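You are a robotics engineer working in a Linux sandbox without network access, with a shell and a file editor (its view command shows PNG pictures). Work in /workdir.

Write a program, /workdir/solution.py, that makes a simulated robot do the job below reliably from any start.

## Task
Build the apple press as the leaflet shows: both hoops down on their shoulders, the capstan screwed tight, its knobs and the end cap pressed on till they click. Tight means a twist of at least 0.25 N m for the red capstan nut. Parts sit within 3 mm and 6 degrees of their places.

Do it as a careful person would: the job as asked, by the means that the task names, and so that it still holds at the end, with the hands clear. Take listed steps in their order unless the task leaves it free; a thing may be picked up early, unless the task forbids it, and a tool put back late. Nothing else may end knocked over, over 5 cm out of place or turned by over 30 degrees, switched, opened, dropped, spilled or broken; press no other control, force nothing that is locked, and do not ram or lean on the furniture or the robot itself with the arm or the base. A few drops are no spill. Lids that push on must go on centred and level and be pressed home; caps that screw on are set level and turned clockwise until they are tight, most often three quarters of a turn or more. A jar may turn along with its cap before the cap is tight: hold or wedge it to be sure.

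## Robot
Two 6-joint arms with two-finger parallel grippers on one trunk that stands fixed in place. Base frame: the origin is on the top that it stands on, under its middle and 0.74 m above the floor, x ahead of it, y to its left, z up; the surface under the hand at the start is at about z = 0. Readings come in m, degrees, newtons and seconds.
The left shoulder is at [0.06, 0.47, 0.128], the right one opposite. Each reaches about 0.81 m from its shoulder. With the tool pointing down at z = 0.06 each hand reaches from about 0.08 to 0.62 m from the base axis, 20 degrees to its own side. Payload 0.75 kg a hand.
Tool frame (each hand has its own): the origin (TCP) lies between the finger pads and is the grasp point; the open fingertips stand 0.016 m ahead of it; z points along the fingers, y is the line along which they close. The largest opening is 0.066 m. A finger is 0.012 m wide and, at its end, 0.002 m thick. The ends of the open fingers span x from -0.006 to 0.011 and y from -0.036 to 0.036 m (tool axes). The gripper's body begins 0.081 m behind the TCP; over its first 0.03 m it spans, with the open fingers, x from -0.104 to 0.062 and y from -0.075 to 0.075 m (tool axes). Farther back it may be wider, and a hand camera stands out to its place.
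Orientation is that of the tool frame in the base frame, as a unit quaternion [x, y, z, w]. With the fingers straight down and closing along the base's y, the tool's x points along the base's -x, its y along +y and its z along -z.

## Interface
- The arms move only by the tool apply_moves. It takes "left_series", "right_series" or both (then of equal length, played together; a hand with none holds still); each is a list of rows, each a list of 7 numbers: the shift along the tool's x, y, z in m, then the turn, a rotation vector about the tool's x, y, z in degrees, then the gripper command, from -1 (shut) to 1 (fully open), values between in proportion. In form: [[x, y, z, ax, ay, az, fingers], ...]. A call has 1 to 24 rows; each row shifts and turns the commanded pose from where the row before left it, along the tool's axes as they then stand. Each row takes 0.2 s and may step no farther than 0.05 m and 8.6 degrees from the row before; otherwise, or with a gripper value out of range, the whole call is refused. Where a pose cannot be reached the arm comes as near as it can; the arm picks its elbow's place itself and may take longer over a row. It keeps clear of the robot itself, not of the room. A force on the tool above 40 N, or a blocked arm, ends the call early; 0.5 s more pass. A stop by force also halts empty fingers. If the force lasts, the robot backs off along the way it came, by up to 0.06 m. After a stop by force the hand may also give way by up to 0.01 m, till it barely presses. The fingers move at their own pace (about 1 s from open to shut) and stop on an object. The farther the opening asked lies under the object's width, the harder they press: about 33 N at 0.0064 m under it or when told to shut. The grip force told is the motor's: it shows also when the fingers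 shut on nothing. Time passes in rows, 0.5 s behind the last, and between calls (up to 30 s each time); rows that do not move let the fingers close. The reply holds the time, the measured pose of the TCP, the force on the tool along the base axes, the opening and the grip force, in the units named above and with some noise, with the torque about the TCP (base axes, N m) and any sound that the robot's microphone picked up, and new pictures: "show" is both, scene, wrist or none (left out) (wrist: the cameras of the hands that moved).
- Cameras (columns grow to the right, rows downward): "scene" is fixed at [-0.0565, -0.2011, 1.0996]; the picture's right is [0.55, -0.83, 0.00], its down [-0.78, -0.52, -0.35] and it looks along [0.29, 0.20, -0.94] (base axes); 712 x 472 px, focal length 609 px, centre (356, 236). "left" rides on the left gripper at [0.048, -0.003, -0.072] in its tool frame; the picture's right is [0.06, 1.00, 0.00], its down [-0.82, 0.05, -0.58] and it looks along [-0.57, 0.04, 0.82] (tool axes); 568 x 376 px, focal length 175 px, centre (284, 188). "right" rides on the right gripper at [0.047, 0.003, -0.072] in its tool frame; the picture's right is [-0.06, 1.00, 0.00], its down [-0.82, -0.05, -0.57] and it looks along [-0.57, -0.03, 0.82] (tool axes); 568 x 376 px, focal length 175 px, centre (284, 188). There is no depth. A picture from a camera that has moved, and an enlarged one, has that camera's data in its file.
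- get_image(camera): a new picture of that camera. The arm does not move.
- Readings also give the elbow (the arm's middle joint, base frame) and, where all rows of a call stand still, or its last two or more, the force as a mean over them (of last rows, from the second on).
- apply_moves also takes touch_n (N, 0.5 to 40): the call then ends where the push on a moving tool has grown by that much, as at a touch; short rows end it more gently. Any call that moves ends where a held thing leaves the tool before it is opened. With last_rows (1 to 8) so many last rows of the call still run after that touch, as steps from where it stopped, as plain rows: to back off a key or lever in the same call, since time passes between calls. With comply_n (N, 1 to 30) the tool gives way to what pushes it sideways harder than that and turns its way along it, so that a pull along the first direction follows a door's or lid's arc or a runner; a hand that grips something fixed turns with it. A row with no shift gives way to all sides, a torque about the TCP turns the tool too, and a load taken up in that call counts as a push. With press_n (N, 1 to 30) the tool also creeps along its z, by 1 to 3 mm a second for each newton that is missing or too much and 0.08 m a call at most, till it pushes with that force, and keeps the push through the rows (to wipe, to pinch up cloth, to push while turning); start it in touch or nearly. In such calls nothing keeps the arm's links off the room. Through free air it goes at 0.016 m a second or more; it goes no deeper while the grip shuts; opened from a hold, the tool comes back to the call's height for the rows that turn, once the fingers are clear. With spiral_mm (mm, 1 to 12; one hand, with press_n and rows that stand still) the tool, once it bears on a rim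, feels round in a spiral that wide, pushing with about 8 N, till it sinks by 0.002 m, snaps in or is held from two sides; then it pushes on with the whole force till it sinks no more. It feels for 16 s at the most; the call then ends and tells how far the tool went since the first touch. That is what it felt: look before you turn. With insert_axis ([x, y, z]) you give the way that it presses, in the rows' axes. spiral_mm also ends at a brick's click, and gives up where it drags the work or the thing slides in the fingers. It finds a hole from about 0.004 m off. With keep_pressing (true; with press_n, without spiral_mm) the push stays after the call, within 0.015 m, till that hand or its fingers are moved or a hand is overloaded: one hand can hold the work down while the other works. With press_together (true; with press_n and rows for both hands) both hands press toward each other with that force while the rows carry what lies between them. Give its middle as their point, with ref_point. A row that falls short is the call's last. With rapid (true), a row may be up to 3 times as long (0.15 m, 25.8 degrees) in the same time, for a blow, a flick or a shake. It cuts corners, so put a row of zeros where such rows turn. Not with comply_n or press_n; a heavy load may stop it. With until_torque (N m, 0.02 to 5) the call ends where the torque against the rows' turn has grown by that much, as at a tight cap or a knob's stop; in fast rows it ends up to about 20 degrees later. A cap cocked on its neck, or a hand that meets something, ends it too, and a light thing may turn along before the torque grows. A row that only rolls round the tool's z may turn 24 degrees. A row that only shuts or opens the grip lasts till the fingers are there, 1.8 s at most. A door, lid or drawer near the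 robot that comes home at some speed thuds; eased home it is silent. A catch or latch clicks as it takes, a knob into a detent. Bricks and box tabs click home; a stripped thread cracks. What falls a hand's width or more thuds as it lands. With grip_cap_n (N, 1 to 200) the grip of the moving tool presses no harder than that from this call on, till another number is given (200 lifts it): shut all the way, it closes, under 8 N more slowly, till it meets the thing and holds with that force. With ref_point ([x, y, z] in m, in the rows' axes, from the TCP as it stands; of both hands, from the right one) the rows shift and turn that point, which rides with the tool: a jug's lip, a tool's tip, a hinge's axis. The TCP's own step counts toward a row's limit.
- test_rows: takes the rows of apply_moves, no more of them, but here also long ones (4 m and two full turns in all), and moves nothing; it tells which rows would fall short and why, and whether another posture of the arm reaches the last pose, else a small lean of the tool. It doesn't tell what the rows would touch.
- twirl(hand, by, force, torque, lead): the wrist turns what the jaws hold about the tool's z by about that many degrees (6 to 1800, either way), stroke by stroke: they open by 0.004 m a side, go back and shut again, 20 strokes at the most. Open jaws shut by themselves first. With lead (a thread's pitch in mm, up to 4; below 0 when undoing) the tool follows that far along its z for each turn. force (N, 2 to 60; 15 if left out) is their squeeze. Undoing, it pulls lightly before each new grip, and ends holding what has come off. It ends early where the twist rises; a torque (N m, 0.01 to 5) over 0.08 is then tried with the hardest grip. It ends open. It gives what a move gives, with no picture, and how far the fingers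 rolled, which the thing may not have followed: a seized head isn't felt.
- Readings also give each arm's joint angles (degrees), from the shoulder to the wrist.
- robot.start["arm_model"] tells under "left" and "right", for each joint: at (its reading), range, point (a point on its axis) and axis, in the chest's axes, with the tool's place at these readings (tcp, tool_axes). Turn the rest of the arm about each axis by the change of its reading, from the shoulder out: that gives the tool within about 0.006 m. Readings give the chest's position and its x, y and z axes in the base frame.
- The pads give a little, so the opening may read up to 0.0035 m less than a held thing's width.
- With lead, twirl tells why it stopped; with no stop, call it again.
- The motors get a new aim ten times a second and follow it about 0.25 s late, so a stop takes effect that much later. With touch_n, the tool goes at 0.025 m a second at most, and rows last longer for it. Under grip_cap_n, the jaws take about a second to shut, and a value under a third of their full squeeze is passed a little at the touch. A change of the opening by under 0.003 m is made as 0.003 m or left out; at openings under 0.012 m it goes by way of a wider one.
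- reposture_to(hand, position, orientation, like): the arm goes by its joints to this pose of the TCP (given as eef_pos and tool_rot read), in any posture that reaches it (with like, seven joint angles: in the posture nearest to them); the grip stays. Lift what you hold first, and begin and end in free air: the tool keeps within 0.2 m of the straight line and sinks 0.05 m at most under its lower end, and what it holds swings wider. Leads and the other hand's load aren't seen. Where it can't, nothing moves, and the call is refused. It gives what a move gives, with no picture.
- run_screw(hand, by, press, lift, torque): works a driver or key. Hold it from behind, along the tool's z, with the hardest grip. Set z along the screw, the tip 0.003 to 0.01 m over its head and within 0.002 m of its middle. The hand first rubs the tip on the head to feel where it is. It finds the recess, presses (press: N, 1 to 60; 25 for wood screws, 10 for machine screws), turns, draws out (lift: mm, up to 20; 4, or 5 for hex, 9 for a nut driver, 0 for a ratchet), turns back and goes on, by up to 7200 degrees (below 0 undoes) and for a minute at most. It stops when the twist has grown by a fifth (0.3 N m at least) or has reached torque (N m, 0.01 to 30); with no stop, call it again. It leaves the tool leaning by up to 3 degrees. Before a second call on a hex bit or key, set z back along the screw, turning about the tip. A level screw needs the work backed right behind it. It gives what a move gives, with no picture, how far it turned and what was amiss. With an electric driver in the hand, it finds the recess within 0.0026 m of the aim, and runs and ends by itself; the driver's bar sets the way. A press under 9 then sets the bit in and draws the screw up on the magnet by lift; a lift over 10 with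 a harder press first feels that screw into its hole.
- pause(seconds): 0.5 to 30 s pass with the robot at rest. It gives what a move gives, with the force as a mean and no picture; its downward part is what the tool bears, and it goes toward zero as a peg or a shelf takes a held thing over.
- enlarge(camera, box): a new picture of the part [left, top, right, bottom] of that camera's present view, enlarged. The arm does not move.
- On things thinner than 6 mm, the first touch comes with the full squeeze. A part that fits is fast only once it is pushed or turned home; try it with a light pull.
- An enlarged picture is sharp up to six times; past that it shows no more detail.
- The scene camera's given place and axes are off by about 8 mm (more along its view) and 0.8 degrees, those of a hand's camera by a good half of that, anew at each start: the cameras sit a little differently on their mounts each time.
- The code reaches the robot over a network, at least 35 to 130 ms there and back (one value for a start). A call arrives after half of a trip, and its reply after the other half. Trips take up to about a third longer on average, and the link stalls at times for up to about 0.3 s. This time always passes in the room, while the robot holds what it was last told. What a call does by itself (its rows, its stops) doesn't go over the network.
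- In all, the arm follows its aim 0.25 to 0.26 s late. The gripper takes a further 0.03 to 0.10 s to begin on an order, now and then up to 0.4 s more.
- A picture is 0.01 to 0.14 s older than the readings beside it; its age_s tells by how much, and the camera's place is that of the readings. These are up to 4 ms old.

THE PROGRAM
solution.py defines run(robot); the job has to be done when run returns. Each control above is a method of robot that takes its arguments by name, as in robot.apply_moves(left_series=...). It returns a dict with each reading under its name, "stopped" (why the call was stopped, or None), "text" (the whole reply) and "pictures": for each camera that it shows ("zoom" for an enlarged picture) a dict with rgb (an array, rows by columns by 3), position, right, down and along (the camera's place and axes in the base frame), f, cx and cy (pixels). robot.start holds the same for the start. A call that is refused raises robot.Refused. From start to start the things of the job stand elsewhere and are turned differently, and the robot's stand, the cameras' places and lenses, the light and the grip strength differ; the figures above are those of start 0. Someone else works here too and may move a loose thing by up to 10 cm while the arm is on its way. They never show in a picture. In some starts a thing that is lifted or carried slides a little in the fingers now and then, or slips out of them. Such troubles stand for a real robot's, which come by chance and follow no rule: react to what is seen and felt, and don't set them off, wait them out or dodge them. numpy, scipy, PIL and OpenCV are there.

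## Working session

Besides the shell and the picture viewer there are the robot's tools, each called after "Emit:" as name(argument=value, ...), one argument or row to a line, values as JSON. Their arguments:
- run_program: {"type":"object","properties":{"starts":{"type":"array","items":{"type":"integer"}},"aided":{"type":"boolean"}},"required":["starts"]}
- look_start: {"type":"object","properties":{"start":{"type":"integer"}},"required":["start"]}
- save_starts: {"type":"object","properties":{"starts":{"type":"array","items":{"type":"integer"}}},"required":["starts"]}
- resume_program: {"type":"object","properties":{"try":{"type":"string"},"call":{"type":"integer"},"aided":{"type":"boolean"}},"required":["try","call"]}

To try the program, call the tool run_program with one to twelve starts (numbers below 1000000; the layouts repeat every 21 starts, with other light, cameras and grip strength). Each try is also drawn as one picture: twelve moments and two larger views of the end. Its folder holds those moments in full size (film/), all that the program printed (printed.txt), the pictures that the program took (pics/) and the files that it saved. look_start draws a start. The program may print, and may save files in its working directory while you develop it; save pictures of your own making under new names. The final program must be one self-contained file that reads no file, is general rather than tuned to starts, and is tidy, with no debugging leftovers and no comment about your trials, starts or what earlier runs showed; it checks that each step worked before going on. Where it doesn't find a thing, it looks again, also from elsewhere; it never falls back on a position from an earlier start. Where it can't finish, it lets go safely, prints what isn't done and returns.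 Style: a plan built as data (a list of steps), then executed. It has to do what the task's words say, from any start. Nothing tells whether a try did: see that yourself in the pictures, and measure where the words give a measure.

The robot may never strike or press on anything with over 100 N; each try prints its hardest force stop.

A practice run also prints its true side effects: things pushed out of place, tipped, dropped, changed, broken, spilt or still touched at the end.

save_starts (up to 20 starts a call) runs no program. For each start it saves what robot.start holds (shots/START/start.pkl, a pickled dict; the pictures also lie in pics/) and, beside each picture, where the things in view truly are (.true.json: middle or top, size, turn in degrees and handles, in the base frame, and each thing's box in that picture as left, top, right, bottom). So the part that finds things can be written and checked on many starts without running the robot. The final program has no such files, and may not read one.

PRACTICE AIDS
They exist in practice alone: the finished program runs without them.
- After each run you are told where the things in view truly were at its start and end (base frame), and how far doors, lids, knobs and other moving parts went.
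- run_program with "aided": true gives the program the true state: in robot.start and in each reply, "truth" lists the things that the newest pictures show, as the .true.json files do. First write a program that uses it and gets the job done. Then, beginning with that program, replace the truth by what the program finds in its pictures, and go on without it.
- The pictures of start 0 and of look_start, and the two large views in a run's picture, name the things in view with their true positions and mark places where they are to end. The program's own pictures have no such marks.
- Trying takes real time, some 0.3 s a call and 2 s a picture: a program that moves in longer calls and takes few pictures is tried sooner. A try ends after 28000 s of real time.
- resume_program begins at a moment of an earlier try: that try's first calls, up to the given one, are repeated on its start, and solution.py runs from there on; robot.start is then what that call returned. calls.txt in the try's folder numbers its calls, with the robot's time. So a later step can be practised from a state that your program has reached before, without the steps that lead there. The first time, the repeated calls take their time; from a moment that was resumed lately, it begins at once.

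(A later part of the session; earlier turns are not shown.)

```bash
cd /workdir && cat src/00_head* src/10_mesh* src/20_fit* src/25_parts*
```

```text
"""Builds the apple press of the leaflet with two arms.

Every part is found by fitting its model to the pictures. The hand's camera then steers each
grasp and each insertion, because the arms' own readings are some degrees off.
"""
import copy
import functools
import itertools
from dataclasses import dataclass, field, replace

import cv2
import numpy as np
from scipy.ndimage import minimum_filter1d
from scipy.optimize import least_squares
from scipy.spatial import cKDTree
from scipy.spatial.transform import Rotation

cv2.setNumThreads(1)

MM = 0.001
DEG = np.pi / 180
X, Y, Z = np.eye(3)


# ---------------------------------------------------------------- poses (4 x 4 matrices)

def unit(v):
    return v / np.maximum(np.linalg.norm(v, axis=-1, keepdims=True), 1e-12)


def frame(rotation=None, position=(0, 0, 0)):
    pose = np.eye(4)
    if rotation is not None:
        pose[:3, :3] = rotation
    pose[:3, 3] = position
    return pose


def shift(x=0.0, y=0.0, z=0.0):
    return frame(None, (x, y, z))


def turn(vector):
    return frame(cv2.Rodrigues(np.array(vector, float))[0])


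def twist(six):
    """The pose that shifts by the first three numbers and turns by the last three."""
    return frame(turn(six[3:])[:3, :3], six[:3])


def rotvec(pose):
    return Rotation.from_matrix(pose[:3, :3]).as_rotvec()


def six_of(pose):
    return np.r_[pose[:3, 3], rotvec(pose)]


def inv(pose):
    back = pose[:3, :3].T
    return frame(back, -back @ pose[:3, 3])


def carry(pose, points):
    return np.asarray(points) @ pose[:3, :3].T + pose[:3, 3]


def yaw_of(pose):
    return np.arctan2(pose[1, 0], pose[0, 0])


def wrap(angle, period=2 * np.pi):
    return (angle + period / 2) % period - period / 2


def flat(x, y, yaw=0.0, z=0.0):
    return shift(x, y, z) @ turn(yaw * Z)


def turn_onto(a, b):
    """The smallest turn that takes direction a to direction b."""
    axis = np.cross(a, b)
    return turn(unit(axis) * np.arctan2(np.linalg.norm(axis), np.dot(a, b)))


def between(a, b, share):
    """The pose that lies this share of the way from a to b."""
    return a @ twist(share * six_of(inv(a) @ b))


# ---------------------------------------------------------------- shapes

COLOURS = {'table': (130, 150, 130), 'red': (185, 55, 55), 'oak': (190, 135, 75), 'beech': (235, 180, 115),
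           'walnut': (125, 68, 38), 'ply': (155, 98, 55), 'steel': (160, 168, 188), 'black': (34, 34, 37),
           'brass': (180, 150, 50), 'paper': (250, 245, 230)}


class Mesh:
    """Closed triangle surfaces, each lofted through rings of points (given in mm)."""

    def __init__(self, *solids):
        points, faces, colours, self.spans = [], [], [], []
        count = 0
        for rings, hollow, colour in solids:
            rings = np.asarray(rings, float) * MM
            k, n = rings.shape[:2]
            index = np.arange(k * n).reshape(k, n)
            a, b = (index, np.roll(index, -1, 0)) if hollow else (index[:-1], index[1:])
            a2, b2 = np.roll(a, -1, 1), np.roll(b, -1, 1)
            tris = [np.stack([a, a2, b2], -1).reshape(-1, 3), np.stack([a, b2, b], -1).reshape(-1, 3)]
            if not hollow:
                for ring in (index[0][::-1], index[-1]):
                    tris.append(np.stack([np.full(n - 2, ring[0]), ring[1:-1], ring[2:]], -1))
            tris, corners = np.vstack(tris), rings.reshape(-1, 3)
            if np.linalg.det(corners[tris]).sum() < 0:
                tris = tris[:, ::-1]
            points.append(corners)
            faces.append(tris + count)
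            colours += [COLOURS[colour]] * len(tris)
            self.spans.append(slice(count, count + k * n))
            count += k * n
        self.points, self.faces, self.colours = np.vstack(points), np.vstack(faces), np.array(colours, float)
        corners = self.points[self.faces]
        self.normals = unit(np.cross(corners[:, 1] - corners[:, 0], corners[:, 2] - corners[:, 0]))
        sides = np.stack([self.faces, np.roll(self.faces, -1, 1)], -1).reshape(-1, 2)
        order = np.argsort(sides.min(1) * count + sides.max(1), kind='stable')
        self.edges = sides[order[::2]]
        self.wings = np.stack([order[::2], order[1::2]], -1) // 3
        first, second = self.normals[self.wings[:, 0]], self.normals[self.wings[:, 1]]
        self.sharp = (first * second).sum(1) < np.cos(32 * DEG)
        self.middle = (self.points.min(0) + self.points.max(0)) / 2
        self.radius = np.linalg.norm(self.points - self.middle, axis=1).max()

    def skin(self, spacing):
        """Points all over the surface, about this far apart."""
        corners = self.points[self.faces]
        spots = []
        for triangle in corners:
            lengths = np.linalg.norm(triangle - np.roll(triangle, 1, 0), axis=1)
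            a, b, c = np.roll(triangle, -lengths.argmin() - 1, 0)
            u, v = np.meshgrid(*(np.linspace(0, 1, int(1.5 * size / spacing) + 2) for size in (lengths.max(), lengths.min())))
            spots.append(a + u.reshape(-1, 1) * (b - a + v.reshape(-1, 1) * (c - b)))
        spots = np.vstack([self.points, *spots])
        return spots[np.unique(np.floor(spots / spacing) @ [1, 1e3, 1e6], return_index=True)[1]]


def lathe(colour, profile, hollow=False, pose=None, sides=32):
    """A solid of revolution about z from a profile of (radius, height) pairs."""
    angles = np.arange(sides) * 2 * np.pi / sides
    grow = 1 + (np.pi / sides) ** 2 / 3
    rings = np.array([np.c_[grow * r * np.cos(angles), grow * r * np.sin(angles), np.full(sides, z)] for r, z in profile])
    return (rings if pose is None else carry(pose, rings)), hollow, colour


def tube(colour, inner, outer, low, high, sides=32):
    return lathe(colour, [(inner, low), (outer, low), (outer, high), (inner, high)], True, sides=sides)


def prism(colour, outline, low, high, pose=None):
    rings = np.array([[(x, y, z) for x, y in outline] for z in (low, high)])
    return (rings if pose is None else carry(pose, rings)), False, colour


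def box(colour, xs, ys, zs, pose=None):
    return prism(colour, [(xs[0], ys[0]), (xs[1], ys[0]), (xs[1], ys[1]), (xs[0], ys[1])], *zs, pose)


# ---------------------------------------------------------------- pictures and model fitting

class Picture:
    """A camera picture; pose is the camera's frame (right, down, along) in the base frame."""

    def __init__(self, data):
        self.rgb = np.asarray(data['rgb'])
        self.smooth = cv2.GaussianBlur(self.rgb.astype(np.float32), (0, 0), 0.7)
        self.f, self.centre = data['f'], np.array([data['cx'], data['cy']]) - 0.5
        self.size = np.array(self.rgb.shape[1::-1])
        u, _, vt = np.linalg.svd(np.c_[data['right'], data['down'], data['along']])
        self.told = frame(u @ vt, data['position'])
        self.pose = self.told
        self.covers = []        # the robot's own meshes in view, with their poses in the camera's frame

    def shrunk(self, scale):
        small = copy.copy(self)
        small.smooth = cv2.resize(self.smooth, None, fx=scale, fy=scale, interpolation=cv2.INTER_AREA)
        small.f, small.centre = self.f * scale, (self.centre + 0.5) * scale - 0.5
        small.size = np.array(small.smooth.shape[1::-1])
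        return small

    def pixels(self, points):
        """Where points of the camera's frame show."""
        return self.centre + self.f * points[..., :2] / np.maximum(points[..., 2:], 1e-3)

    def project(self, points):
        return self.pixels(carry(inv(self.pose), points))

    def inside(self, pixels, margin=0):
        return ((pixels >= margin) & (pixels <= self.size - 1 - margin)).all(-1)

    def on_plane(self, pixels, height=0.0):
        """The points at this height that show at the pixels."""
        rays = (np.asarray(pixels, float) - self.centre) / self.f @ self.pose[:3, :2].T + self.pose[:3, 2]
        return self.pose[:3, 3] + rays * (height - self.pose[2, 3]) / np.minimum(rays[..., 2:], -1e-3)

    def sample(self, image, pixels):
        where = pixels.astype(np.float32)
        return cv2.remap(image, where[..., 0], where[..., 1], cv2.INTER_LINEAR, borderMode=cv2.BORDER_REPLICATE)


def facets(picture, mesh, pose):
    """A mesh's corners in the camera's frame, which faces are turned to it, and their shaded colours."""
    points = carry(pose, mesh.points)
    normals = mesh.normals @ pose[:3, :3].T
    front = (normals * points[mesh.faces[:, 0]]).sum(1) < 0
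    return points, front, mesh.colours * (0.62 + 0.38 * normals @ picture.pose[2, :3])[:, None]


def depths_behind(rays, triangles):
    """For each ray and triangle, the depth at which they meet (infinite where they don't)."""
    weights = np.cross(np.roll(triangles, -1, 1), np.roll(triangles, -2, 1))
    weights /= np.minimum((weights[:, 0] * triangles[:, 0]).sum(1), -1e-18)[:, None, None]
    a, b, c = (rays.astype(np.float32) @ weights[:, k].T.astype(np.float32) for k in range(3))
    hit = (a >= 0) & (b >= 0) & (c >= 0)
    depths = np.full(a.shape, np.inf, np.float32)
    depths[hit] = 1 / np.maximum(a[hit] + b[hit] + c[hit], 1e-9)
    return depths


class Outline:
    """Points on the visible edges of a mesh, with the picture's edges that lie near each."""

    def __init__(self, picture, mesh, pose, blockers, reach, most=500):
        self.picture = picture
        points, front, shades = facets(picture, mesh, pose)
        seen = front[mesh.wings]
        chosen = np.flatnonzero(((seen[:, 0] != seen[:, 1]) | (mesh.sharp & seen[:, 0]))
                                & (points[mesh.edges, 2].min(1) > 0.005))
        ends = picture.pixels(points[mesh.edges[chosen]])
        lengths = np.minimum(np.linalg.norm(ends[:, 1] - ends[:, 0], axis=1), 600)
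        total = np.cumsum(lengths)
        marks = np.arange(1.0, lengths.sum(), max(2.5, lengths.sum() / (1.6 * most)))
        which = np.searchsorted(total, marks)
        edge, share = chosen[which], (1 - (total[which] - marks) / lengths[which])[:, None]
        spots = points[mesh.edges[edge, 0]] * (1 - share) + points[mesh.edges[edge, 1]] * share
        pixels = picture.pixels(spots)
        along = unit(ends[which, 1] - ends[which, 0])
        keep = picture.inside(pixels, 3)
        edge, share, spots, pixels, along = (v[keep] for v in (edge, share, spots, pixels, along))

        triangles, colours = [points[mesh.faces[front]]], [shades[front]]
        for other, other_pose in blockers:
            corners, facing, tones = facets(picture, other, other_pose)
            triangles.append(corners[other.faces[facing]])
            colours.append(tones[facing])
        triangles, colours = np.vstack(triangles), np.vstack(colours)
        corners = picture.pixels(triangles)
        near = (corners.max(1) >= pixels.min(0, initial=1e9)).all(1) & (corners.min(1) <= pixels.max(0, initial=-1e9)).all(1)
        near[0] = True
        gaps = depths_behind(spots / spots[:, 2:], triangles[near]) - spots[:, 2:].astype(np.float32)
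        keep = gaps.min(1) > -0.7 * MM
        gaps[gaps < 0.7 * MM] = np.inf
        behind = np.where(np.isfinite(gaps.min(1))[:, None], colours[near][gaps.argmin(1)], COLOURS['table'])
        wings = mesh.wings[edge]
        left, right = (np.where(front[wings[:, k]][:, None], shades[wings[:, k]], behind) for k in (0, 1))
        expected = np.where((front[wings[:, 0]] | front[wings[:, 1]])[:, None], right - left, 0)[keep]

        self.ends, self.share = mesh.edges[edge[keep]], share[keep]
        self.points = mesh.points[self.ends[:, 0]] * (1 - self.share) + mesh.points[self.ends[:, 1]] * self.share
        self.pixels, along = pixels[keep], along[keep]
        self.across = np.c_[-along[:, 1], along[:, 0]]
        self.worth = np.clip(np.linalg.norm(expected, axis=1) / 60, 0.15, 1)
        self.offsets, self.strengths = self._edges(along, expected, int(reach))

    def _edges(self, along, expected, reach, count=5):
        """The strongest steps of colour across each edge point; those that go the wrong way count little."""
        if not len(self.pixels):
            return np.zeros((0, count)), np.zeros((0, count))
        steps = np.arange(-reach - 2, reach + 3)
        line = self.pixels[:, None] + steps[:, None] * self.across[:, None]
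        profile = sum(self.picture.sample(self.picture.smooth, line + k * along[:, None]) for k in (-1.2, 0, 1.2)) / 3
        slope = profile[:, 2:] - profile[:, :-2]
        size = np.linalg.norm(slope, axis=2)
        a, b, c = size[:, :-2], size[:, 1:-1], size[:, 2:]
        agrees = (unit(slope[:, 1:-1]) * unit(expected)[:, None]).sum(2)
        contrast = b / (40 + profile[:, 2:-2].mean(2))
        strength = contrast ** 2 / (contrast ** 2 + 0.12 ** 2) * (b >= a) * (b > c)
        strength *= 1 - self.worth[:, None] * np.clip(0.55 - agrees, 0, 0.85)
        offset = steps[2:-2] + 0.5 * (a - c) / np.minimum(a - 2 * b + c, -1e-6)
        best = np.argsort(-strength, axis=1)[:, :count]
        return np.take_along_axis(np.clip(offset, -reach - 1, reach + 1), best, 1), np.take_along_axis(strength, best, 1)

    def moved(self, pose):
        """How far each point lies across its edge from where it was, with the mesh at this pose."""
        return ((self.picture.pixels(carry(pose, self.points)) - self.pixels) * self.across).sum(1)

    def match(self, moved, spread):
        """For each point, the offset of the edge that it belongs to, a weight, and how well it matches."""
        likely = self.strengths * np.exp(-0.5 * ((self.offsets - moved[:, None]) / spread) ** 2)
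        total = likely.sum(1)
        target = (likely * self.offsets).sum(1) / np.maximum(total, 1e-9)
        return target, self.worth * total / (total + 0.15), np.minimum(total, 1)


@dataclass
class Fit:
    x: np.ndarray
    covariance: np.ndarray
    scores: list
    counts: list

    @property
    def score(self):
        return np.dot(self.scores, self.counts) / max(sum(self.counts), 1)


def fit(targets, poses_of, prior, reaches=(10, 4), start=None):
    """Finds the numbers x for which the meshes' edges lie best on those in the pictures.

    targets are (picture, mesh, blockers); poses_of(x) gives each mesh's pose in its camera's frame.
    prior holds the spreads (or the covariance) of x about zero; reaches are the search widths in pixels.
    """
    prior = np.asarray(prior, float)
    firmness = np.linalg.inv(np.diag(prior ** 2) if prior.ndim == 1 else prior)
    x = np.zeros(len(prior)) if start is None else np.array(start, float)
    for reach in reaches:
        outlines = [Outline(picture, mesh, pose, blockers, reach)
                    for (picture, mesh, blockers), pose in zip(targets, poses_of(x))]

        def moved(values):
            return [outline.moved(pose) for outline, pose in zip(outlines, poses_of(values))]

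        slopes = np.stack([np.concatenate(moved(x + 1e-5 * e)) for e in np.eye(len(x))], 1) / 1e-5
        for spread in np.geomspace(reach / 2, max(0.8, reach / 8), 9):
            now = moved(x)
            matches = [outline.match(offsets, spread) for outline, offsets in zip(outlines, now)]
            target, weight, _ = (np.concatenate(v) for v in zip(*matches))
            weighted = slopes.T * weight / (2.0 + spread) ** 2
            information = weighted @ slopes + firmness
            x = x + np.linalg.solve(information, weighted @ (target - np.concatenate(now)) - firmness @ x)
    counts = [outline.worth.sum() for outline in outlines]
    scores = [outline.match(offsets, 1.2)[2] @ outline.worth / max(count, 1e-9)
              for outline, offsets, count in zip(outlines, moved(x), counts)]
    return Fit(x, np.linalg.inv(information), scores, counts)



# ---------------------------------------------------------------- the parts (sizes in mm)

FLOOR, RIM, SPINDLE_TOP, BASKET = 24.3, 42.8, 172.0, 46.0


def pan_mesh():
    solids = [lathe('red', [(88, 19), (91.7, 21.7), (91.7, 38.8), (87.6, 38.8), (87.6, FLOOR), (69.8, FLOOR), (69.8, RIM),
                            (66.2, RIM), (66.2, FLOOR), (5.5, FLOOR), (5.5, 69)], sides=40),
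              lathe('steel', [(5.9, 69), (5.9, 164), (4.8, SPINDLE_TOP)], sides=16),
              lathe('red', [(6.7, 88), (6.7, 112)], pose=shift(z=27) @ turn(-90 * DEG * Y), sides=16)]
    for k in range(8):
        solids.append(box('red', (42.5, 45.3), (-17.3, 17.3), (FLOOR, RIM), turn(k * 45 * DEG * Z)))
        solids.append(prism('red', [(43.6, 0), (64.4, -8.6), (64.4, 8.6)], FLOOR, 41.9, turn((k + 0.5) * 45 * DEG * Z)))
    return Mesh(*solids)


def stave_mesh():
    """Its origin is the foot of the flat face, and x points out of the basket."""
    def ring(radius, z, half=16.05, face=0.0):
        back = [(np.sqrt(radius ** 2 - y ** 2) - BASKET, y, z) for y in np.linspace(-half, half, 5)]
        return [(face, half, z), (face, -half, z), *back]

    steps = [(65.05, 0), (65.05, 31), (61.05, 31.1), (61.05, 72.8), (57.05, 73.8), (57.05, 91), (53.05, 97.1, 14.55, 1.45)]
    return Mesh(([ring(*step) for step in steps], False, 'oak'))


def capstan_mesh():
    arm = [(52.2 + 8.4 * np.cos(a), 8.4 * np.sin(a)) for a in np.linspace(-90, 90, 7) * DEG] + [(10, 8.4), (10, -8.4)]
    solids = [tube('red', 6.5, 15.5, 0, 20, 24)]
    for side in (np.eye(4), turn(np.pi * Z)):
        solids.append(prism('red', arm, 7.2, 15.9, side))
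        solids.append(lathe('steel', [(3.95, 15.9), (3.95, 30.3), (2.5, 32)], pose=side @ shift(52.1), sides=12))
    return Mesh(*solids)


def finger_mesh(opening, whole=True):
    """Both fingers in the tool's frame: their wedges and, if whole, the loops that hide part of the view."""
    solids = []
    for side in (1, -1):
        rings = []
        for back in (0, 70):
            low, high, z = -1.9 - 0.343 * back, 8.4 + 0.195 * back, 14.7 - back
            inner = opening / MM / 2 - 0.15 + 0.092 * back
            outer = inner + 0.5 + 0.356 * back
            rings.append([(low, side * inner, z), (high, side * inner, z), (high, side * outer, z), (low, side * outer, z)])
        solids.append((rings, False, 'black'))
        if whole:
            solids.append(box('black', (10, 33), side * (opening / MM / 2 + np.array([3, 30])), (-62, -41)))
    return Mesh(*solids)


def stand_mesh():
    """The robot's fixed parts: the pole in the middle and the feet of both arms."""
    solids = [lathe('steel', [(56, 0), (56, 25), (34, 35), (34, 80)], sides=12),
              lathe('steel', [(27, 0), (32, 680)], pose=shift(3, 0, 60) @ turn(-17.3 * DEG * Y), sides=8)]
    for side in (1, -1):
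        solids.append(lathe('black', [(110, 0), (110, 15), (72, 20), (72, 170)], pose=shift(60, 470 * side), sides=16))
        solids.append(box('black', (-125, 0), (side * 410, side * 530), (0, 65)))
    return Mesh(*solids)


def rack_mesh(lit=False):
    """The rack that the staves came in, or only those faces of it that lie in the light."""
    solids = [box('beech', (-12, 12), (-103, 103), (7, 8)) if lit else box('beech', (-58, 58), (-105, 105), (0, 8))]
    low = 19.9 if lit else 8
    for side in (1, -1):
        solids += [box('beech', side * np.array(xs), (-105, 105), (low, 21.7)) for xs in ((17.2, 24.8), (47.3, 54.9))]
        solids += [box('beech', (side * 24.8, side * 47.3), (y - 4.9, y + 4.9), (low, 20)) for y in range(-100, 101, 50)]
    return Mesh(*solids)


PAD = np.array([3.3, 0, 11]) * MM       # where the fingertips bear, in the tool's frame
LEANS = np.arange(-60, 61, 10) * DEG


@dataclass
class Grasp:
    pose: np.ndarray        # of the tool in the part's frame
    width: float
    penalty: float = 0.0


def grasps(point, width, spins=(0,), leans=LEANS, penalty=0.0):
    """Grasps at a point (mm). At spin 0 the fingers close along y; the tool leans about that line.

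    Upright grasps are best, and those are worst at which the fingers hide the part from the hand's camera.
    """
    return [Grasp(shift(*np.multiply(point, MM)) @ turn(spin * DEG * Z) @ turn((np.pi - lean) * Y) @ shift(*-PAD),
                  width * MM, penalty + 0.7 * lean ** 2 + 1.2 * np.exp(-(lean / DEG / 20 + 1.5) ** 2))
            for spin in spins for lean in leans]


def resting(mesh, *turns):
    """The mesh's pose on a top after these turns, with its middle over the origin."""
    pose = np.eye(4)
    for vector in turns:
        pose = turn(np.multiply(vector, DEG)) @ pose
    middle = carry(pose, mesh.middle)
    return shift(-middle[0], -middle[1], -carry(pose, mesh.points)[:, 2].min()) @ pose


@dataclass(eq=False)
class Kind:
    name: str
    mesh: Mesh
    tint: str
    count: int = 1
    turns: int = 24         # how many turns about its axis leave it the same; 24 stands for round
    grasps: list = field(default_factory=list)
    tips: tuple = ()        # the turns by which it can lie on its side

    def __post_init__(self):
        self.rests = [np.eye(4)] + [resting(self.mesh, vector) for vector in self.tips]
        self.height = self.mesh.points[:, 2].max()
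        self.skin = self.mesh.skin(2.5 * MM if self.mesh.radius < 0.2 else 8 * MM)
        self.twins = np.array([turn(2 * np.pi * k / self.turns * Z) for k in range(self.turns)])


STAND = Kind('stand', stand_mesh(), 'black', turns=1)
PAN = Kind('pan', pan_mesh(), 'red', turns=1)
LEAFLET = Kind('leaflet', Mesh(box('paper', (0, 298), (-210, 210), (0, 1), turn(-59 * DEG * Y))), 'pale', turns=1)
RACK = Kind('rack', rack_mesh(), 'wood', turns=2)
DRAIN = Kind('drain plate', Mesh(lathe('steel', [(7.4, 0), (40.8, 0), (40.8, 3), (12.8, 3), (12.8, 18), (7.4, 18)], True)),
             'pale', grasps=grasps((0, 0, 12.5), 25.6))
STAVE = Kind('stave', stave_mesh(), 'wood', 8, 1, tips=((90, 0, 0), (-90, 0, 0), (0, -90, 0), (0, 83.6, 0)),
             grasps=grasps((5.5, 0, 83), 11, (90, -90)) + grasps((4.5, 0, 83), 32.1, (0, 180), penalty=1.5))
BLACK_HOOP = Kind('black hoop', Mesh(tube('black', 62, 65, 0, 18, 48)), 'black', grasps=grasps((0, 63.5, 13), 3, (0, 180)))
SILVER_HOOP = Kind('silver hoop', Mesh(tube('steel', 58, 60.7, 0, 13, 48)), 'pale', grasps=grasps((0, 59.3, 8.5), 2.7, (0, 180)))
PRESS_PLATE = Kind('press plate', Mesh(tube('ply', 7, 40.4, 0, 16), tube('red', 7, 17.8, 16, 28)), 'wood',
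                   grasps=grasps((0, 0, 24), 35.6))
BLOCK = Kind('block', Mesh(tube('beech', 6.9, 24, 0, 28)), 'wood', 2, grasps=grasps((0, 0, 20), 48))
WASHER = Kind('washer', Mesh(tube('brass', 7.2, 16.6, 0, 9)), 'brass', grasps=grasps((0, 0, 6.5), 33.2))
CAPSTAN = Kind('capstan', capstan_mesh(), 'red', turns=2, grasps=grasps((0, 0, 13), 31))
KNOB = Kind('knob', Mesh(lathe('walnut', [(4, 14), (4, 0), (10.3, 0), (10.3, 16.8), (11.76, 26.2), (8.8, 32.6), (3.6, 33.9)],
                               sides=24)), 'wood', 2, tips=((0, 86.8, 0),), grasps=grasps((0, 0, 12), 20.6, leans=1.5 * LEANS))
CAP = Kind('end cap', Mesh(lathe('black', [(10.4, 0), (10.4, 14), (7, 17.6), (1, 19)], sides=24)), 'black',
           grasps=grasps((0, 0, 9), 20.8))
LOOSE = [PRESS_PLATE, CAPSTAN, BLACK_HOOP, SILVER_HOOP, DRAIN, BLOCK, WASHER, STAVE, KNOB, CAP]


@dataclass(eq=False)
class Thing:
    kind: Kind
    pose: np.ndarray
    rating: float = 1.0     # how well it matched the last picture that showed it

    @property
    def middle(self):
        return carry(self.pose, self.kind.mesh.middle)
```

```bash
cd /workdir && cat src/30_arm*
```

```text
# ---------------------------------------------------------------- arms

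WIDEST = 0.066
UPPER_ARM, FOREARM, HAND = np.array([0.06, 0, 0.3]), 0.3, 0.2
LOWEST = np.radians([-168, -98, 2, -160, 12, -168])
HIGHEST = np.radians([168, 66, 170, 160, 121, 168])
USUAL, PARKED = np.radians([0, 15, 75, 0, 80, 0]), np.radians([-25, -22, 101, 0, 101, 0])


class Trouble(Exception):
    """A step didn't work out; it may be tried again."""


class Lag:
    """How far each joint stays behind its aim: by its weight, by friction, and by a rest that holds only nearby."""

    def __init__(self):
        self.sizes = np.radians([[0, 0.22, 0], [-0.92, 0.58, 0], [-0.35, 0.5, 0], [0.58, 0.19, 0], [-0.26, 0.19, 0], [0, 0.33, 0]])
        self.doubts = np.array([np.diag(np.maximum(0.3 * row, 0.1 * DEG) ** 2) for row in np.abs(self.sizes)])

    @staticmethod
    def terms(joints, ways):
        weight, rubbing = np.ones(6), np.ones(6)
        weight[1] = (np.sin(joints[1] + 0.2) + np.sin(joints[1] + joints[2])) / 1.17
        weight[3] = np.sin(joints[3]) * np.sin(joints[4]) * np.sin(joints[1] + joints[2])
        rubbing[1] = 0.1 + 0.9 * abs(weight[1])
        return np.c_[weight, ways * rubbing, np.ones(6)]

    def at(self, joints, ways):
        return (self.terms(joints, ways) * self.sizes).sum(1)

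    def forget(self, moved):
        kept = np.exp(-moved / (30 * DEG))
        self.sizes[:, 2] *= kept
        self.doubts *= np.outer([1, 1, kept], [1, 1, kept])
        self.doubts[:, 2, 2] += (1.03 - kept ** 2) * (0.15 * DEG) ** 2

    def learn(self, joints, ways, behind, chosen):
        errors = behind - self.at(joints, ways)
        for k in np.flatnonzero(chosen & (np.abs(errors) < 1.2 * DEG)):
            terms = self.terms(joints, ways)[k]
            gain = self.doubts[k] @ terms / (terms @ self.doubts[k] @ terms + (0.11 * DEG) ** 2)
            self.sizes[k] += gain * errors[k]
            self.doubts[k] -= np.outer(gain, terms @ self.doubts[k])


class Arm:
    """One arm. Joints are those that it reads; poses are true ones, as far as errors is known."""

    def __init__(self, robot, side):
        self.robot, self.side = robot, side
        self.sign = 1 if side == 'right' else -1
        self.shoulder = np.array([0.06, -0.47 * self.sign, 0.128])
        self.errors = np.zeros(21)      # joint offsets, the camera's place on the hand, the base's shift, joint gains
        self.nudge = np.eye(4)          # what the last look found to be left of the error
        self.load = None                # the thing that it holds, with its pose in the tool's frame
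        self.lag, self.adrift = Lag(), True     # adrift: the motors' aim is only roughly known
        self.fingers = WIDEST
        self.read(robot.start)
        self.aim = self.joints
        first = Picture(robot.start['pictures'][side])
        self.lens, self.mount = first, inv(self.nominal(self.joints)) @ first.told

    def links(self, joints):
        """The elbow, the wrist and the tool's pose for each row of joint angles."""
        q = np.atleast_2d(joints) * [self.sign, 1, 1, self.sign, 1, self.sign]
        fore = Rotation.from_euler('ZY', np.c_[q[:, 0], q[:, 1] + q[:, 2]])
        elbow = self.shoulder + Rotation.from_euler('ZY', q[:, :2]).apply(UPPER_ARM)
        wrist = elbow + fore.apply(FOREARM * Z)
        tool = np.tile(np.eye(4), (len(q), 1, 1))
        tool[:, :3, :3] = (fore * Rotation.from_euler('ZYZ', q[:, 3:])).as_matrix()
        tool[:, :3, 3] = wrist + HAND * tool[:, :3, 2]
        return elbow, wrist, tool

    def nominal(self, joints):
        tools = self.links(joints)[2]
        return tools if np.ndim(joints) > 1 else tools[0]

    def solve(self, poses):
        """The joint angles for nominal poses; NaN where the arm is too short."""
        reach = poses[..., :3, 3] - HAND * poses[..., :3, 2] - self.shoulder
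        upper, bend = np.linalg.norm(UPPER_ARM), np.arctan2(UPPER_ARM[0], UPPER_ARM[2])
        cosine = ((reach ** 2).sum(-1) - upper ** 2 - FOREARM ** 2) / (2 * upper * FOREARM)
        elbow = np.arccos(np.clip(cosine, -1, 1))
        swing = np.arctan2(reach[..., 1], reach[..., 0])
        lift = (np.arctan2(np.hypot(reach[..., 0], reach[..., 1]), reach[..., 2]) - bend
                - np.arctan2(FOREARM * np.sin(elbow), upper + FOREARM * np.cos(elbow)))
        fore = Rotation.from_euler('ZY', np.stack([swing, lift + elbow + bend], -1)).as_matrix()
        m = np.swapaxes(fore, -1, -2) @ poses[..., :3, :3]
        q = np.stack([swing, lift, elbow + bend, np.arctan2(m[..., 1, 2], m[..., 0, 2]),
                      np.arccos(np.clip(m[..., 2, 2], -1, 1)), np.arctan2(m[..., 2, 1], -m[..., 2, 0])], -1)
        return np.where(cosine[..., None] < 1, q * [self.sign, 1, 1, self.sign, 1, self.sign], np.nan)

    def tool(self, joints=None, errors=None):
        joints, errors = self.joints if joints is None else joints, self.errors if errors is None else errors
        return self.nudge @ shift(*errors[12:15]) @ self.nominal(joints + errors[:6] + errors[15:] * (joints - USUAL))

    def camera(self, joints=None, errors=None):
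        errors = self.errors if errors is None else errors
        return self.tool(joints, errors) @ twist(errors[6:12]) @ self.mount

    def joints_for(self, poses):
        true = self.solve(inv(self.nudge @ shift(*self.errors[12:15])) @ poses)
        return USUAL + (true - self.errors[:6] - USUAL) / (1 + self.errors[15:])

    @staticmethod
    def allows(joints, spare=0.0):
        """Whether the joints lie in their ranges, with the elbow bent by this much more than it must be."""
        return ((joints > LOWEST) & (joints < HIGHEST)).all(-1) & (joints[..., 2] > 19 * DEG + spare)

    def read(self, reply):
        """Takes in a reply. The joints read coarsely, so the finer reading of the tool's position refines them."""
        self.reply = reply
        joints = np.radians(np.delete(reply[self.side + '_joint angles'], 2))
        places = self.nominal(joints + 1e-5 * np.eye(7, 6))[:, :3, 3]
        slopes = (places[:6] - places[6]) / 1e-5
        off = reply[self.side + '_eef_pos'] - places[6]
        self.joints = joints + slopes @ np.linalg.solve(slopes.T @ slopes + 0.01 * np.eye(3), off)
        self.opening = reply[self.side + '_opening']
        self.force = np.array(reply.get(self.side + '_mean force', reply[self.side + '_ft_force']))
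        self.torque = np.array(reply[self.side + '_ft_torque'])

    def slopes(self, point):
        """How a point of the tool's frame shifts, and how the tool turns, with each joint."""
        poses = self.tool(self.joints + 1e-5 * np.eye(7, 6)) @ shift(*point)
        return np.array([np.r_[(pose - poses[6])[:3, 3], rotvec(pose @ inv(poses[6]))] for pose in poses[:6]]).T / 1e-5

    def rows(self, aims):
        """The rows that take the motors' aim through these joint angles."""
        poses, rows = self.nominal(np.vstack([self.aim, aims])), []
        for a, b in zip(poses, poses[1:]):
            step = six_of(inv(a) @ b)
            count = int(max(np.linalg.norm(step[:3]) / 0.049, np.linalg.norm(step[3:]) / (8.5 * DEG))) + 1
            for k in range(count):
                part = six_of(inv(twist(step * k / count)) @ twist(step * (k + 1) / count))
                rows.append([*np.round(np.r_[part[:3], part[3:] / DEG], 9).tolist(), 2 * self.fingers / WIDEST - 1])
        return rows

    def send(self, aims, **options):
        """Takes the motors' aim through these joint angles; returns why it stopped, if it did."""
        rows = self.rows(aims)
        for first in range(0, len(rows), 24):
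            self.read(self.robot.apply_moves(**{self.side + '_series': rows[first:first + 24]}, **options))
            if self.reply['stopped']:
                self.aim, self.adrift = self.joints + self.lag.at(self.joints, 0), True
                return self.reply['stopped']
        self.aim = aims[-1]
        return None

    def anchor(self):
        """Gives the motors a known aim again, where the arm stands in free air."""
        aim = self.joints + self.lag.at(self.joints, 0)
        pose = self.nominal(aim)
        try:
            self.read(self.robot.reposture_to(hand=self.side, position=pose[:3, 3].tolist(), like=np.insert(aim / DEG, 2, 0).tolist(),
                                              orientation=Rotation.from_matrix(pose[:3, :3]).as_quat().tolist()))
        except self.robot.Refused:
            return
        self.aim, self.adrift = aim, bool(self.reply['stopped'])

    def follow(self, path, free=True, **options):
        """Moves through these joint angles, aiming ahead of each joint by its lag.

        In free air the aim then goes back to where friction holds the joints still, and the lag is learnt.
        """
        start, ways, runs, aims = self.joints, np.zeros(6), np.zeros(6), []
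        for before, joints in zip([start, *path], path):
            step = joints - before
            ways, runs = np.clip(ways + step / (0.04 * DEG), -1, 1), step + runs * (runs * step >= 0)
            aims.append(joints + self.lag.at(joints, ways))
        rest = [aims[-1], aims[-1], path[-1] + self.lag.at(path[-1], 0)] if free else []
        stopped = self.send(aims + rest, **options)
        if free and not stopped:
            self.lag.forget(np.abs(self.joints - start).max())
            direct = np.abs(runs - (path[-1] - start)) < 1e-6
            self.lag.learn(self.joints, ways, aims[-1] - self.joints, np.abs(runs) > np.where(direct, 0.08, 0.8) * DEG)
        return stopped

    def move(self, pose, step=0.012, **options):
        """Takes the tool along a straight line; returns why it stopped, if it did."""
        start = self.tool()
        way = six_of(inv(start) @ pose)
        count = int(max(np.linalg.norm(way[:3]) / step, np.linalg.norm(way[3:]) / (4 * DEG))) + 1
        path = self.joints_for(np.array([start @ twist(way * (k + 1) / count) for k in range(count)]))
        if not self.allows(path, -4 * DEG).all():
            raise Trouble('a place is out of reach')
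        return self.follow(path, **options)

    def inch(self, point, offset):
        """Shifts a point of the tool's frame a little sideways by the two joints that do it best."""
        slopes = self.slopes(point)[:2]
        pair = max(([0, 3], [0, 4], [3, 4]), key=lambda pair: abs(np.linalg.det(slopes[:, pair])))
        step = np.zeros(6)
        step[pair] = np.linalg.solve(slopes[:, pair], offset[:2])
        self.follow([self.joints + step * (np.abs(step) * np.linalg.norm(slopes, axis=0) > 0.25 * MM)])

    def miss(self, pose, point=PAD):
        """How far a point of the tool's frame is from where this pose would have it."""
        return carry(pose, point) - carry(self.tool(), point)

    def grip(self, opening):
        self.fingers = float(np.clip(opening, 0, WIDEST))
        self.send([self.aim])
```

```bash
cd /workdir && cat src/40_find* src/50_space*
```

```text
# ---------------------------------------------------------------- finding things in a picture

BENCH = np.array([[-0.09, -0.58], [0.74, 0.58]])
RACK_TOPS = rack_mesh(lit=True)
DOUBTFUL, SURE = 0.36, 0.48     # ratings of a match


def tints(picture):
    """Which pixels have the colour of the bench and of each sort of part; the bench gives the white balance."""
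    logs = np.log(picture.smooth + 4)
    warm, blue, light = logs[..., 0] - logs[..., 1], logs[..., 2] - logs[..., 1], logs[..., 1]
    bench = (np.abs(warm + 0.03) < 0.06) & (np.abs(blue + 0.15) < 0.09) & (light > 4.3)
    usual = [np.median(v[bench]) for v in (warm, blue, light)] if bench.mean() > 0.02 else (-0.03, -0.14, 5.1)
    warm, blue, light = warm - usual[0], blue - usual[1], light - usual[2]
    strength, hue = np.hypot(warm, blue), np.arctan2(blue, warm) / DEG
    red = (warm > 0.35) & ((hue > -10) | (warm > 0.9))
    glare = picture.smooth[..., 0] > 243
    return {'bench': (strength < 0.07) & (light > -0.3) & ~glare, 'red': red,
            'wood': (strength > 0.11) & (hue > -58) & (hue < -10) & ~red | glare & (blue < -0.03) & (blue > -0.35),
            'brass': (strength > 0.25) & (hue < -56) & (hue > -110),
            'black': (light < -0.6) & (strength < 0.3),
            'pale': (warm + blue > 0.08) & (strength < 0.3) & (hue > -10) & (light > -0.6) | glare & (blue > 0)}


def stamp(picture, mesh, pose):
    """A mesh's silhouette and the pixel of its upper left corner."""
    points, front, _ = facets(picture, mesh, pose)
    pixels = np.clip(picture.pixels(points), -picture.size, 2 * picture.size)
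    corner = np.floor(pixels.min(0)).astype(int)
    image = np.zeros((np.ceil(pixels.max(0)).astype(int) - corner + 1)[::-1], np.uint8)
    for triangle in ((pixels - corner) * 16).astype(np.int32)[mesh.faces[front]]:
        cv2.fillConvexPoly(image, triangle, 1, shift=4)
    return image, corner


def window(image, corner, size):
    """A cut from an image, with zeros where it reaches over the edge."""
    return cv2.warpAffine(image, np.c_[np.eye(2), -np.asarray(corner)], tuple(map(int, size)), flags=cv2.INTER_NEAREST)


def silhouette(picture, mesh, pose):
    image, corner = stamp(picture, mesh, pose)
    return window(image, -corner, picture.size) > 0


def disc(radius):
    return cv2.getStructuringElement(cv2.MORPH_ELLIPSE, (2 * int(radius) + 1,) * 2)


class Search:
    """Explains a picture's coloured patches, the largest first, by things that rest on the bench or the rack."""

    def __init__(self, picture, known):
        distance = np.linalg.norm(picture.on_plane(picture.size / 2) - picture.pose[:3, 3])
        self.picture = picture.shrunk(min(1, 1800 * distance / picture.f))
        self.small = picture.shrunk(min(1, 800 * distance / picture.f))
        self.fine = self.small.f / distance * MM        # pixels to a millimetre
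        self.back = inv(picture.pose)
        self.tints = tints(self.small)
        ground = self.small.on_plane(np.dstack(np.meshgrid(*map(np.arange, self.small.size))))[..., :2]
        self.open = ((ground > BENCH[0]) & (ground < BENCH[1])).all(-1)
        robot = cv2.morphologyEx(self.tints['black'].astype(np.uint8), cv2.MORPH_OPEN, disc(18 * self.fine))
        self.open &= cv2.dilate(robot, disc(3 * self.fine)) == 0
        self.known = []
        for mesh, pose in picture.covers:
            self.strike(mesh, pose, 2)
        for thing in known:
            self.accept(thing, 4)

    def strike(self, mesh, pose, margin):
        if carry(pose, mesh.middle)[2] > 0.02:
            self.open &= cv2.dilate(silhouette(self.small, mesh, pose).astype(np.uint8), disc(margin * self.fine + 0.5)) == 0

    def accept(self, thing, margin=2):
        self.known.append(thing)
        before = self.open.copy()
        self.strike(thing.kind.mesh, self.back @ thing.pose, margin)
        if thing.kind is RACK:
            self.reopen(before & silhouette(self.small, RACK_TOPS, self.back @ thing.pose))

    def reopen(self, tops):
        """Lets the rack's bright tops count as bench, so that a darker stave shows against them."""
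        tops = cv2.erode(tops.astype(np.uint8), disc(1.5 * self.fine)) > 0
        if tops.sum() > 20:
            light = self.small.smooth[..., 1]
            bright = tops & (light > 0.68 * np.percentile(light[tops], 70))
            self.tints = {name: mask | bright if name == 'bench' else mask & ~bright for name, mask in self.tints.items()}
            self.open |= tops

    def values(self, kind):
        """What each pixel says for a thing of this kind that would cover it."""
        own = self.tints[kind.tint] | (self.tints['red'] & (kind is PRESS_PLATE))
        other = 0.0 if kind in (LEAFLET, SILVER_HOOP) else 0.25
        return (self.open * np.where(own, 1, np.where(self.tints['bench'], -1, -other))).astype(np.float32)

    def supported(self, kind, pose):
        """The pose, raised onto the rack if it lies over that."""
        middle = carry(pose, kind.mesh.middle)
        for rack in (thing for thing in self.known if thing.kind is RACK):
            if (np.abs(carry(inv(rack.pose), middle)[:2]) < [0.058, 0.105]).all():
                lying = kind.mesh.radius > 0.03 and (kind is not STAVE or pose[2, 2] < 0.5)
                return shift(z=(21.7 if lying else 8) * MM - carry(pose, kind.mesh.points)[:, 2].min()) @ pose
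        return pose

    def slide(self, kind, pose, values, slack):
        """Shifts a pose along the bench to where its silhouette gains most."""
        image, corner = stamp(self.small, kind.mesh, self.back @ pose)
        size = np.array(image.shape[::-1])
        slack = np.ceil(slack * size).astype(int)
        gains = cv2.matchTemplate(window(values, corner - slack, size + 2 * slack), image.astype(np.float32), cv2.TM_CCORR)
        _, gain, _, place = cv2.minMaxLoc(gains)
        middle = carry(pose, kind.mesh.middle)
        return gain, shift(*(self.small.on_plane(self.small.project(middle) + place - slack, middle[2]) - middle)) @ pose

    def proposals(self, kind, seed):
        values, found = self.values(kind), []
        for rest in kind.rests:
            turns = kind.turns if rest[2, 2] > 0.9 else 1
            middle = carry(rest, kind.mesh.middle)
            spot = self.small.on_plane(seed, middle[2])
            for yaw in np.arange(0, 360 / turns, 15 if kind.mesh.radius > 0.055 else 30) * DEG:
                if kind is not LEAFLET or np.cos(yaw) > 0.9:
                    found.append(self.slide(kind, flat(*spot[:2], yaw) @ shift(*-middle[:2]) @ rest, values, 0.55))
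        found.sort(key=lambda pair: -pair[0])
        return [self.slide(kind, self.supported(kind, pose), values, 0.1) for _, pose in found[:8]]

    def judge(self, kind, pose):
        """Fits the edges; gives how well edges and colours agree, how many pixels speak for it, and the pose."""
        middle = carry(pose, kind.mesh.middle)
        near = [(thing.kind.mesh, self.back @ thing.pose) for thing in self.known if np.linalg.norm(thing.middle - middle) < 0.16]

        def pose_of(x):
            return shift(*middle) @ flat(*x) @ shift(*-middle) @ pose

        reach = (3 + 60 * kind.mesh.radius) * self.fine * self.picture.f / self.small.f
        found = fit([(self.picture, kind.mesh, self.picture.covers + near)], lambda x: [self.back @ pose_of(x)],
                    [0.006, 0.006, 0.3], (max(reach, 6), 4))
        image, corner = stamp(self.small, kind.mesh, self.back @ pose_of(found.x))
        values = window(self.values(kind), corner, image.shape[::-1])[image > 0]
        share = values.sum() / (np.count_nonzero(values) + 0.25 * np.sum(values == 0) + 1)
        return found.score * np.clip(share + 0.3, 0, 1), values.sum(), pose_of(found.x)

    def clashes(self, kind, pose):
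        points = carry(pose, kind.skin[::4])
        return any(np.mean(cKDTree(carry(other.pose, other.kind.skin)).query(points, distance_upper_bound=0.003)[0] < 1) > 0.25
                   for other in self.known if other.kind is not RACK and np.linalg.norm(other.middle - points[0]) < 0.15)

    def shows(self, thing):
        """What share of a thing lies in the part of the picture that isn't explained yet."""
        if carry(self.back, thing.middle)[2] < 0.05 or not self.small.inside(self.small.project(thing.middle)):
            return 0.0
        image, corner = stamp(self.small, thing.kind.mesh, self.back @ thing.pose)
        return window(self.open.astype(np.uint8), corner, image.shape[::-1])[image > 0].mean()

    def confirm(self, thing):
        """The thing as the picture shows it close to where it was."""
        near = self.slide(thing.kind, thing.pose, self.values(thing.kind), 0.008 / thing.kind.mesh.radius)[1]
        rating, _, pose = max((self.judge(thing.kind, pose) for pose in (thing.pose, near)), key=lambda option: option[0])
        return Thing(thing.kind, pose, rating)

    def find(self, wanted, least=DOUBTFUL):
        """The things in view that aren't known yet; wanted lists their kinds, one entry for each."""
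        found, wanted = [], list(wanted)
        for tint in dict.fromkeys(kind.tint for kind in wanted):
            fresh = np.ones_like(self.open)
            for _ in range(60):
                kinds = dict.fromkeys(kind for kind in wanted if kind.tint == tint)
                patches = (self.tints[tint] & self.open & fresh).astype(np.float32)
                density = cv2.GaussianBlur(patches, (0, 0), 4 * self.fine) * patches
                _, peak, _, seed = cv2.minMaxLoc(density + 0.1 * cv2.blur(density, (int(60 * self.fine),) * 2) * patches)
                if peak < 0.15 or not kinds:
                    break
                options = [(gain, kind, pose) for kind in kinds for gain, pose in self.proposals(kind, seed)]
                options.sort(key=lambda option: -option[0])
                rated = [(*self.judge(kind, pose), kind) for gain, kind, pose in options[:10] if gain > 0.7 * options[0][0] > 0]
                rated = [option for option in rated if option[0] > least and not self.clashes(option[3], option[2])]
                radius = 12 * self.fine + cv2.distanceTransform(patches.astype(np.uint8), cv2.DIST_L2, 3)[seed[::-1]]
                if rated:
                    rating, _, pose, kind = max(rated, key=lambda option: option[0] * max(option[1], 0) ** 0.5)
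                    found.append(Thing(kind, pose, rating))
                    self.accept(found[-1])
                    radius = 6 * self.fine
                    if rating > least + SURE - DOUBTFUL:
                        wanted.remove(kind)
                fresh &= cv2.circle(np.zeros(fresh.shape, np.uint8), seed, int(radius), 1, -1) == 0
        return sorted(found, key=lambda thing: -thing.rating)


# ---------------------------------------------------------------- room to move

@functools.lru_cache(maxsize=None)
def hand_spheres(opening):
    """Spheres (x, y, z, radius) in the tool's frame that enclose the fingers, the gripper and its cameras."""
    half, spheres = opening / MM / 2, []
    for side in (1, -1):
        for back in (1, 4, 8, 13, 19, 26, 34, 43, 53, 64, 76, 88):
            radius = min(0.5 + 0.178 * back, 13)
            for x in np.linspace(-1.9 - 0.343 * back + radius, 8.4 + 0.195 * back - radius, 4 if back < 30 else 3):
                spheres.append((x, side * (half + 0.092 * back + radius), 14.7 - back, 1.12 * radius))
        spheres += [(22, side * (half + 16), -52, 16), (-86, side * 12, -108, 25)]
        spheres += [(x, side * y, -101, 22) for x in (-15, 15) for y in (12, 32, max(half + 22, 40))]
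    spheres += [(48, 0, -85, 18), (35, 0, -105, 22), (-50, 0, -118, 26), (0, 0, -130, 36), (0, 0, -165, 38), (0, 0, -200, 42)]
    return np.array(spheres) * MM


def arm_spheres(arm, joints, opening, load=None):
    """The middles (for each row of joints) and the radii of spheres round the forearm, the hand and its load."""
    spheres = hand_spheres(round(opening, 3))
    if load:
        points = carry(load.pose, load.kind.skin[::max(1, len(load.kind.skin) // 160)])
        spheres = np.vstack([spheres, np.c_[points, np.full(len(points), MM)]])
    tools = arm.tool(np.atleast_2d(joints))
    elbows, wrists, _ = arm.links(joints)
    middles = spheres[:, :3] @ tools[:, :3, :3].transpose(0, 2, 1) + tools[:, None, :3, 3]
    forearm = wrists[:, None] + np.linspace(0.12, 1, 7)[:, None] * (elbows - wrists)[:, None]
    return np.concatenate([middles, forearm], 1), np.r_[spheres[:, 3], np.full(7, 0.042)]


class Space:
    """What an arm has to keep clear of: these things, and everything under the floor's height."""
    FAR = 0.04

    def __init__(self, things, floor=0.0, more=()):
        self.tree = cKDTree(np.vstack([*(carry(thing.pose, thing.kind.skin) for thing in things), *more]))
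        self.floor = floor

    def gaps(self, arm, joints, opening, load=None):
        """The least distance to an obstacle for each row of joints; under zero where they aren't allowed."""
        joints = np.atleast_2d(joints)
        allowed = arm.allows(joints)
        middles, radii = arm_spheres(arm, np.where(allowed[:, None], joints, USUAL), opening, load)
        distances = middles[..., 2] - self.floor + 0.005 * (radii < 0.003)
        for group in (radii < 0.012, radii >= 0.012):
            nearest = self.tree.query(middles[:, group], distance_upper_bound=self.FAR + radii[group].max())[0]
            distances[:, group] = np.minimum(distances[:, group], nearest)
        upper = arm.links(np.nan_to_num(joints))[0] - arm.shoulder
        offsets = middles[:, :-7] - arm.shoulder
        along = np.clip((offsets * upper[:, None]).sum(2) / (upper ** 2).sum(1, keepdims=True), 0, 1)
        own = np.linalg.norm(offsets - along[..., None] * upper[:, None], axis=2) - 0.045
        distances[:, :-7] = np.minimum(distances[:, :-7], own)
        return np.where(allowed, np.minimum((distances - radii).min(1), self.FAR), -1.0)

    def route(self, arm, goal):
        """Rows of joints that take the arm to the goal; it draws up and in where the straight way isn't free."""
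        hops = np.radians([[0, -lift, fold, 0, 0, 0] for lift, fold in ((0, 0), (5, 0), (10, 0), (18, 6), (26, 6), (36, 16), (48, 22))])
        best = None
        for first, last in sorted(itertools.product(range(len(hops)), repeat=2), key=sum):
            path = dense(arm, [arm.joints, arm.joints + hops[first], goal + hops[last], goal])
            gaps = self.gaps(arm, path, max(arm.opening, arm.fingers), arm.load)
            gone = np.r_[0, np.cumsum(np.linalg.norm(np.diff(arm.nominal(path)[:, :3, 3], axis=0), axis=1))]
            wanted = np.minimum(0.022, np.minimum(gaps[0] + 0.2 * gone, gaps[-1] + 0.2 * (gone[-1] - gone)) - 0.002)
            spare = (gaps - wanted).min()
            if gaps.min() >= min(gaps[0], gaps[-1], 0.008) - 0.001 and (best is None or spare > best[0]):
                best = spare, path, gaps
            if spare >= 0 and best:
                break
        if best is None:
            raise Trouble('there is no free way')
        return paced(arm, *best[1:])


def dense(arm, corners):
    """Joint angles along straight lines between the corners, about a centimetre of the hand's way apart."""
    path = [corners[0]]
    for a, b in zip(corners, corners[1:]):
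        path += list(np.linspace(a, b, int(np.ceil(np.abs(b - a) @ [45, 45, 45, 20, 20, 11])) + 1)[1:])
    return np.array(path + path[-1:] * (len(path) < 2))


def paced(arm, path, gaps):
    """Rows along a path: short where little room is left, and shorter still at the start and the end."""
    poses = arm.nominal(path)
    shifts = np.linalg.norm(np.diff(poses[:, :3, 3], axis=0), axis=1)
    turns = Rotation.from_matrix(poses[:-1, :3, :3].transpose(0, 2, 1) @ poses[1:, :3, :3]).magnitude()
    pace = np.clip(0.3 + minimum_filter1d(gaps, 5)[1:] / 0.03, 0.3, 1)
    rows = np.maximum(np.maximum(shifts / 0.036, turns / (7.5 * DEG)) / pace, np.abs(np.diff(path, axis=0)).max(1) / (12 * DEG))
    total = np.r_[0, np.cumsum(rows + 1e-9)]
    steps = np.minimum(1, 0.35 * (1 + np.minimum(np.arange(int(total[-1]) + 3), np.arange(int(total[-1]) + 3)[::-1])))
    marks = np.cumsum(steps) * total[-1] / steps.sum()
    return np.stack([np.interp(marks, total, column) for column in path.T], 1)
```

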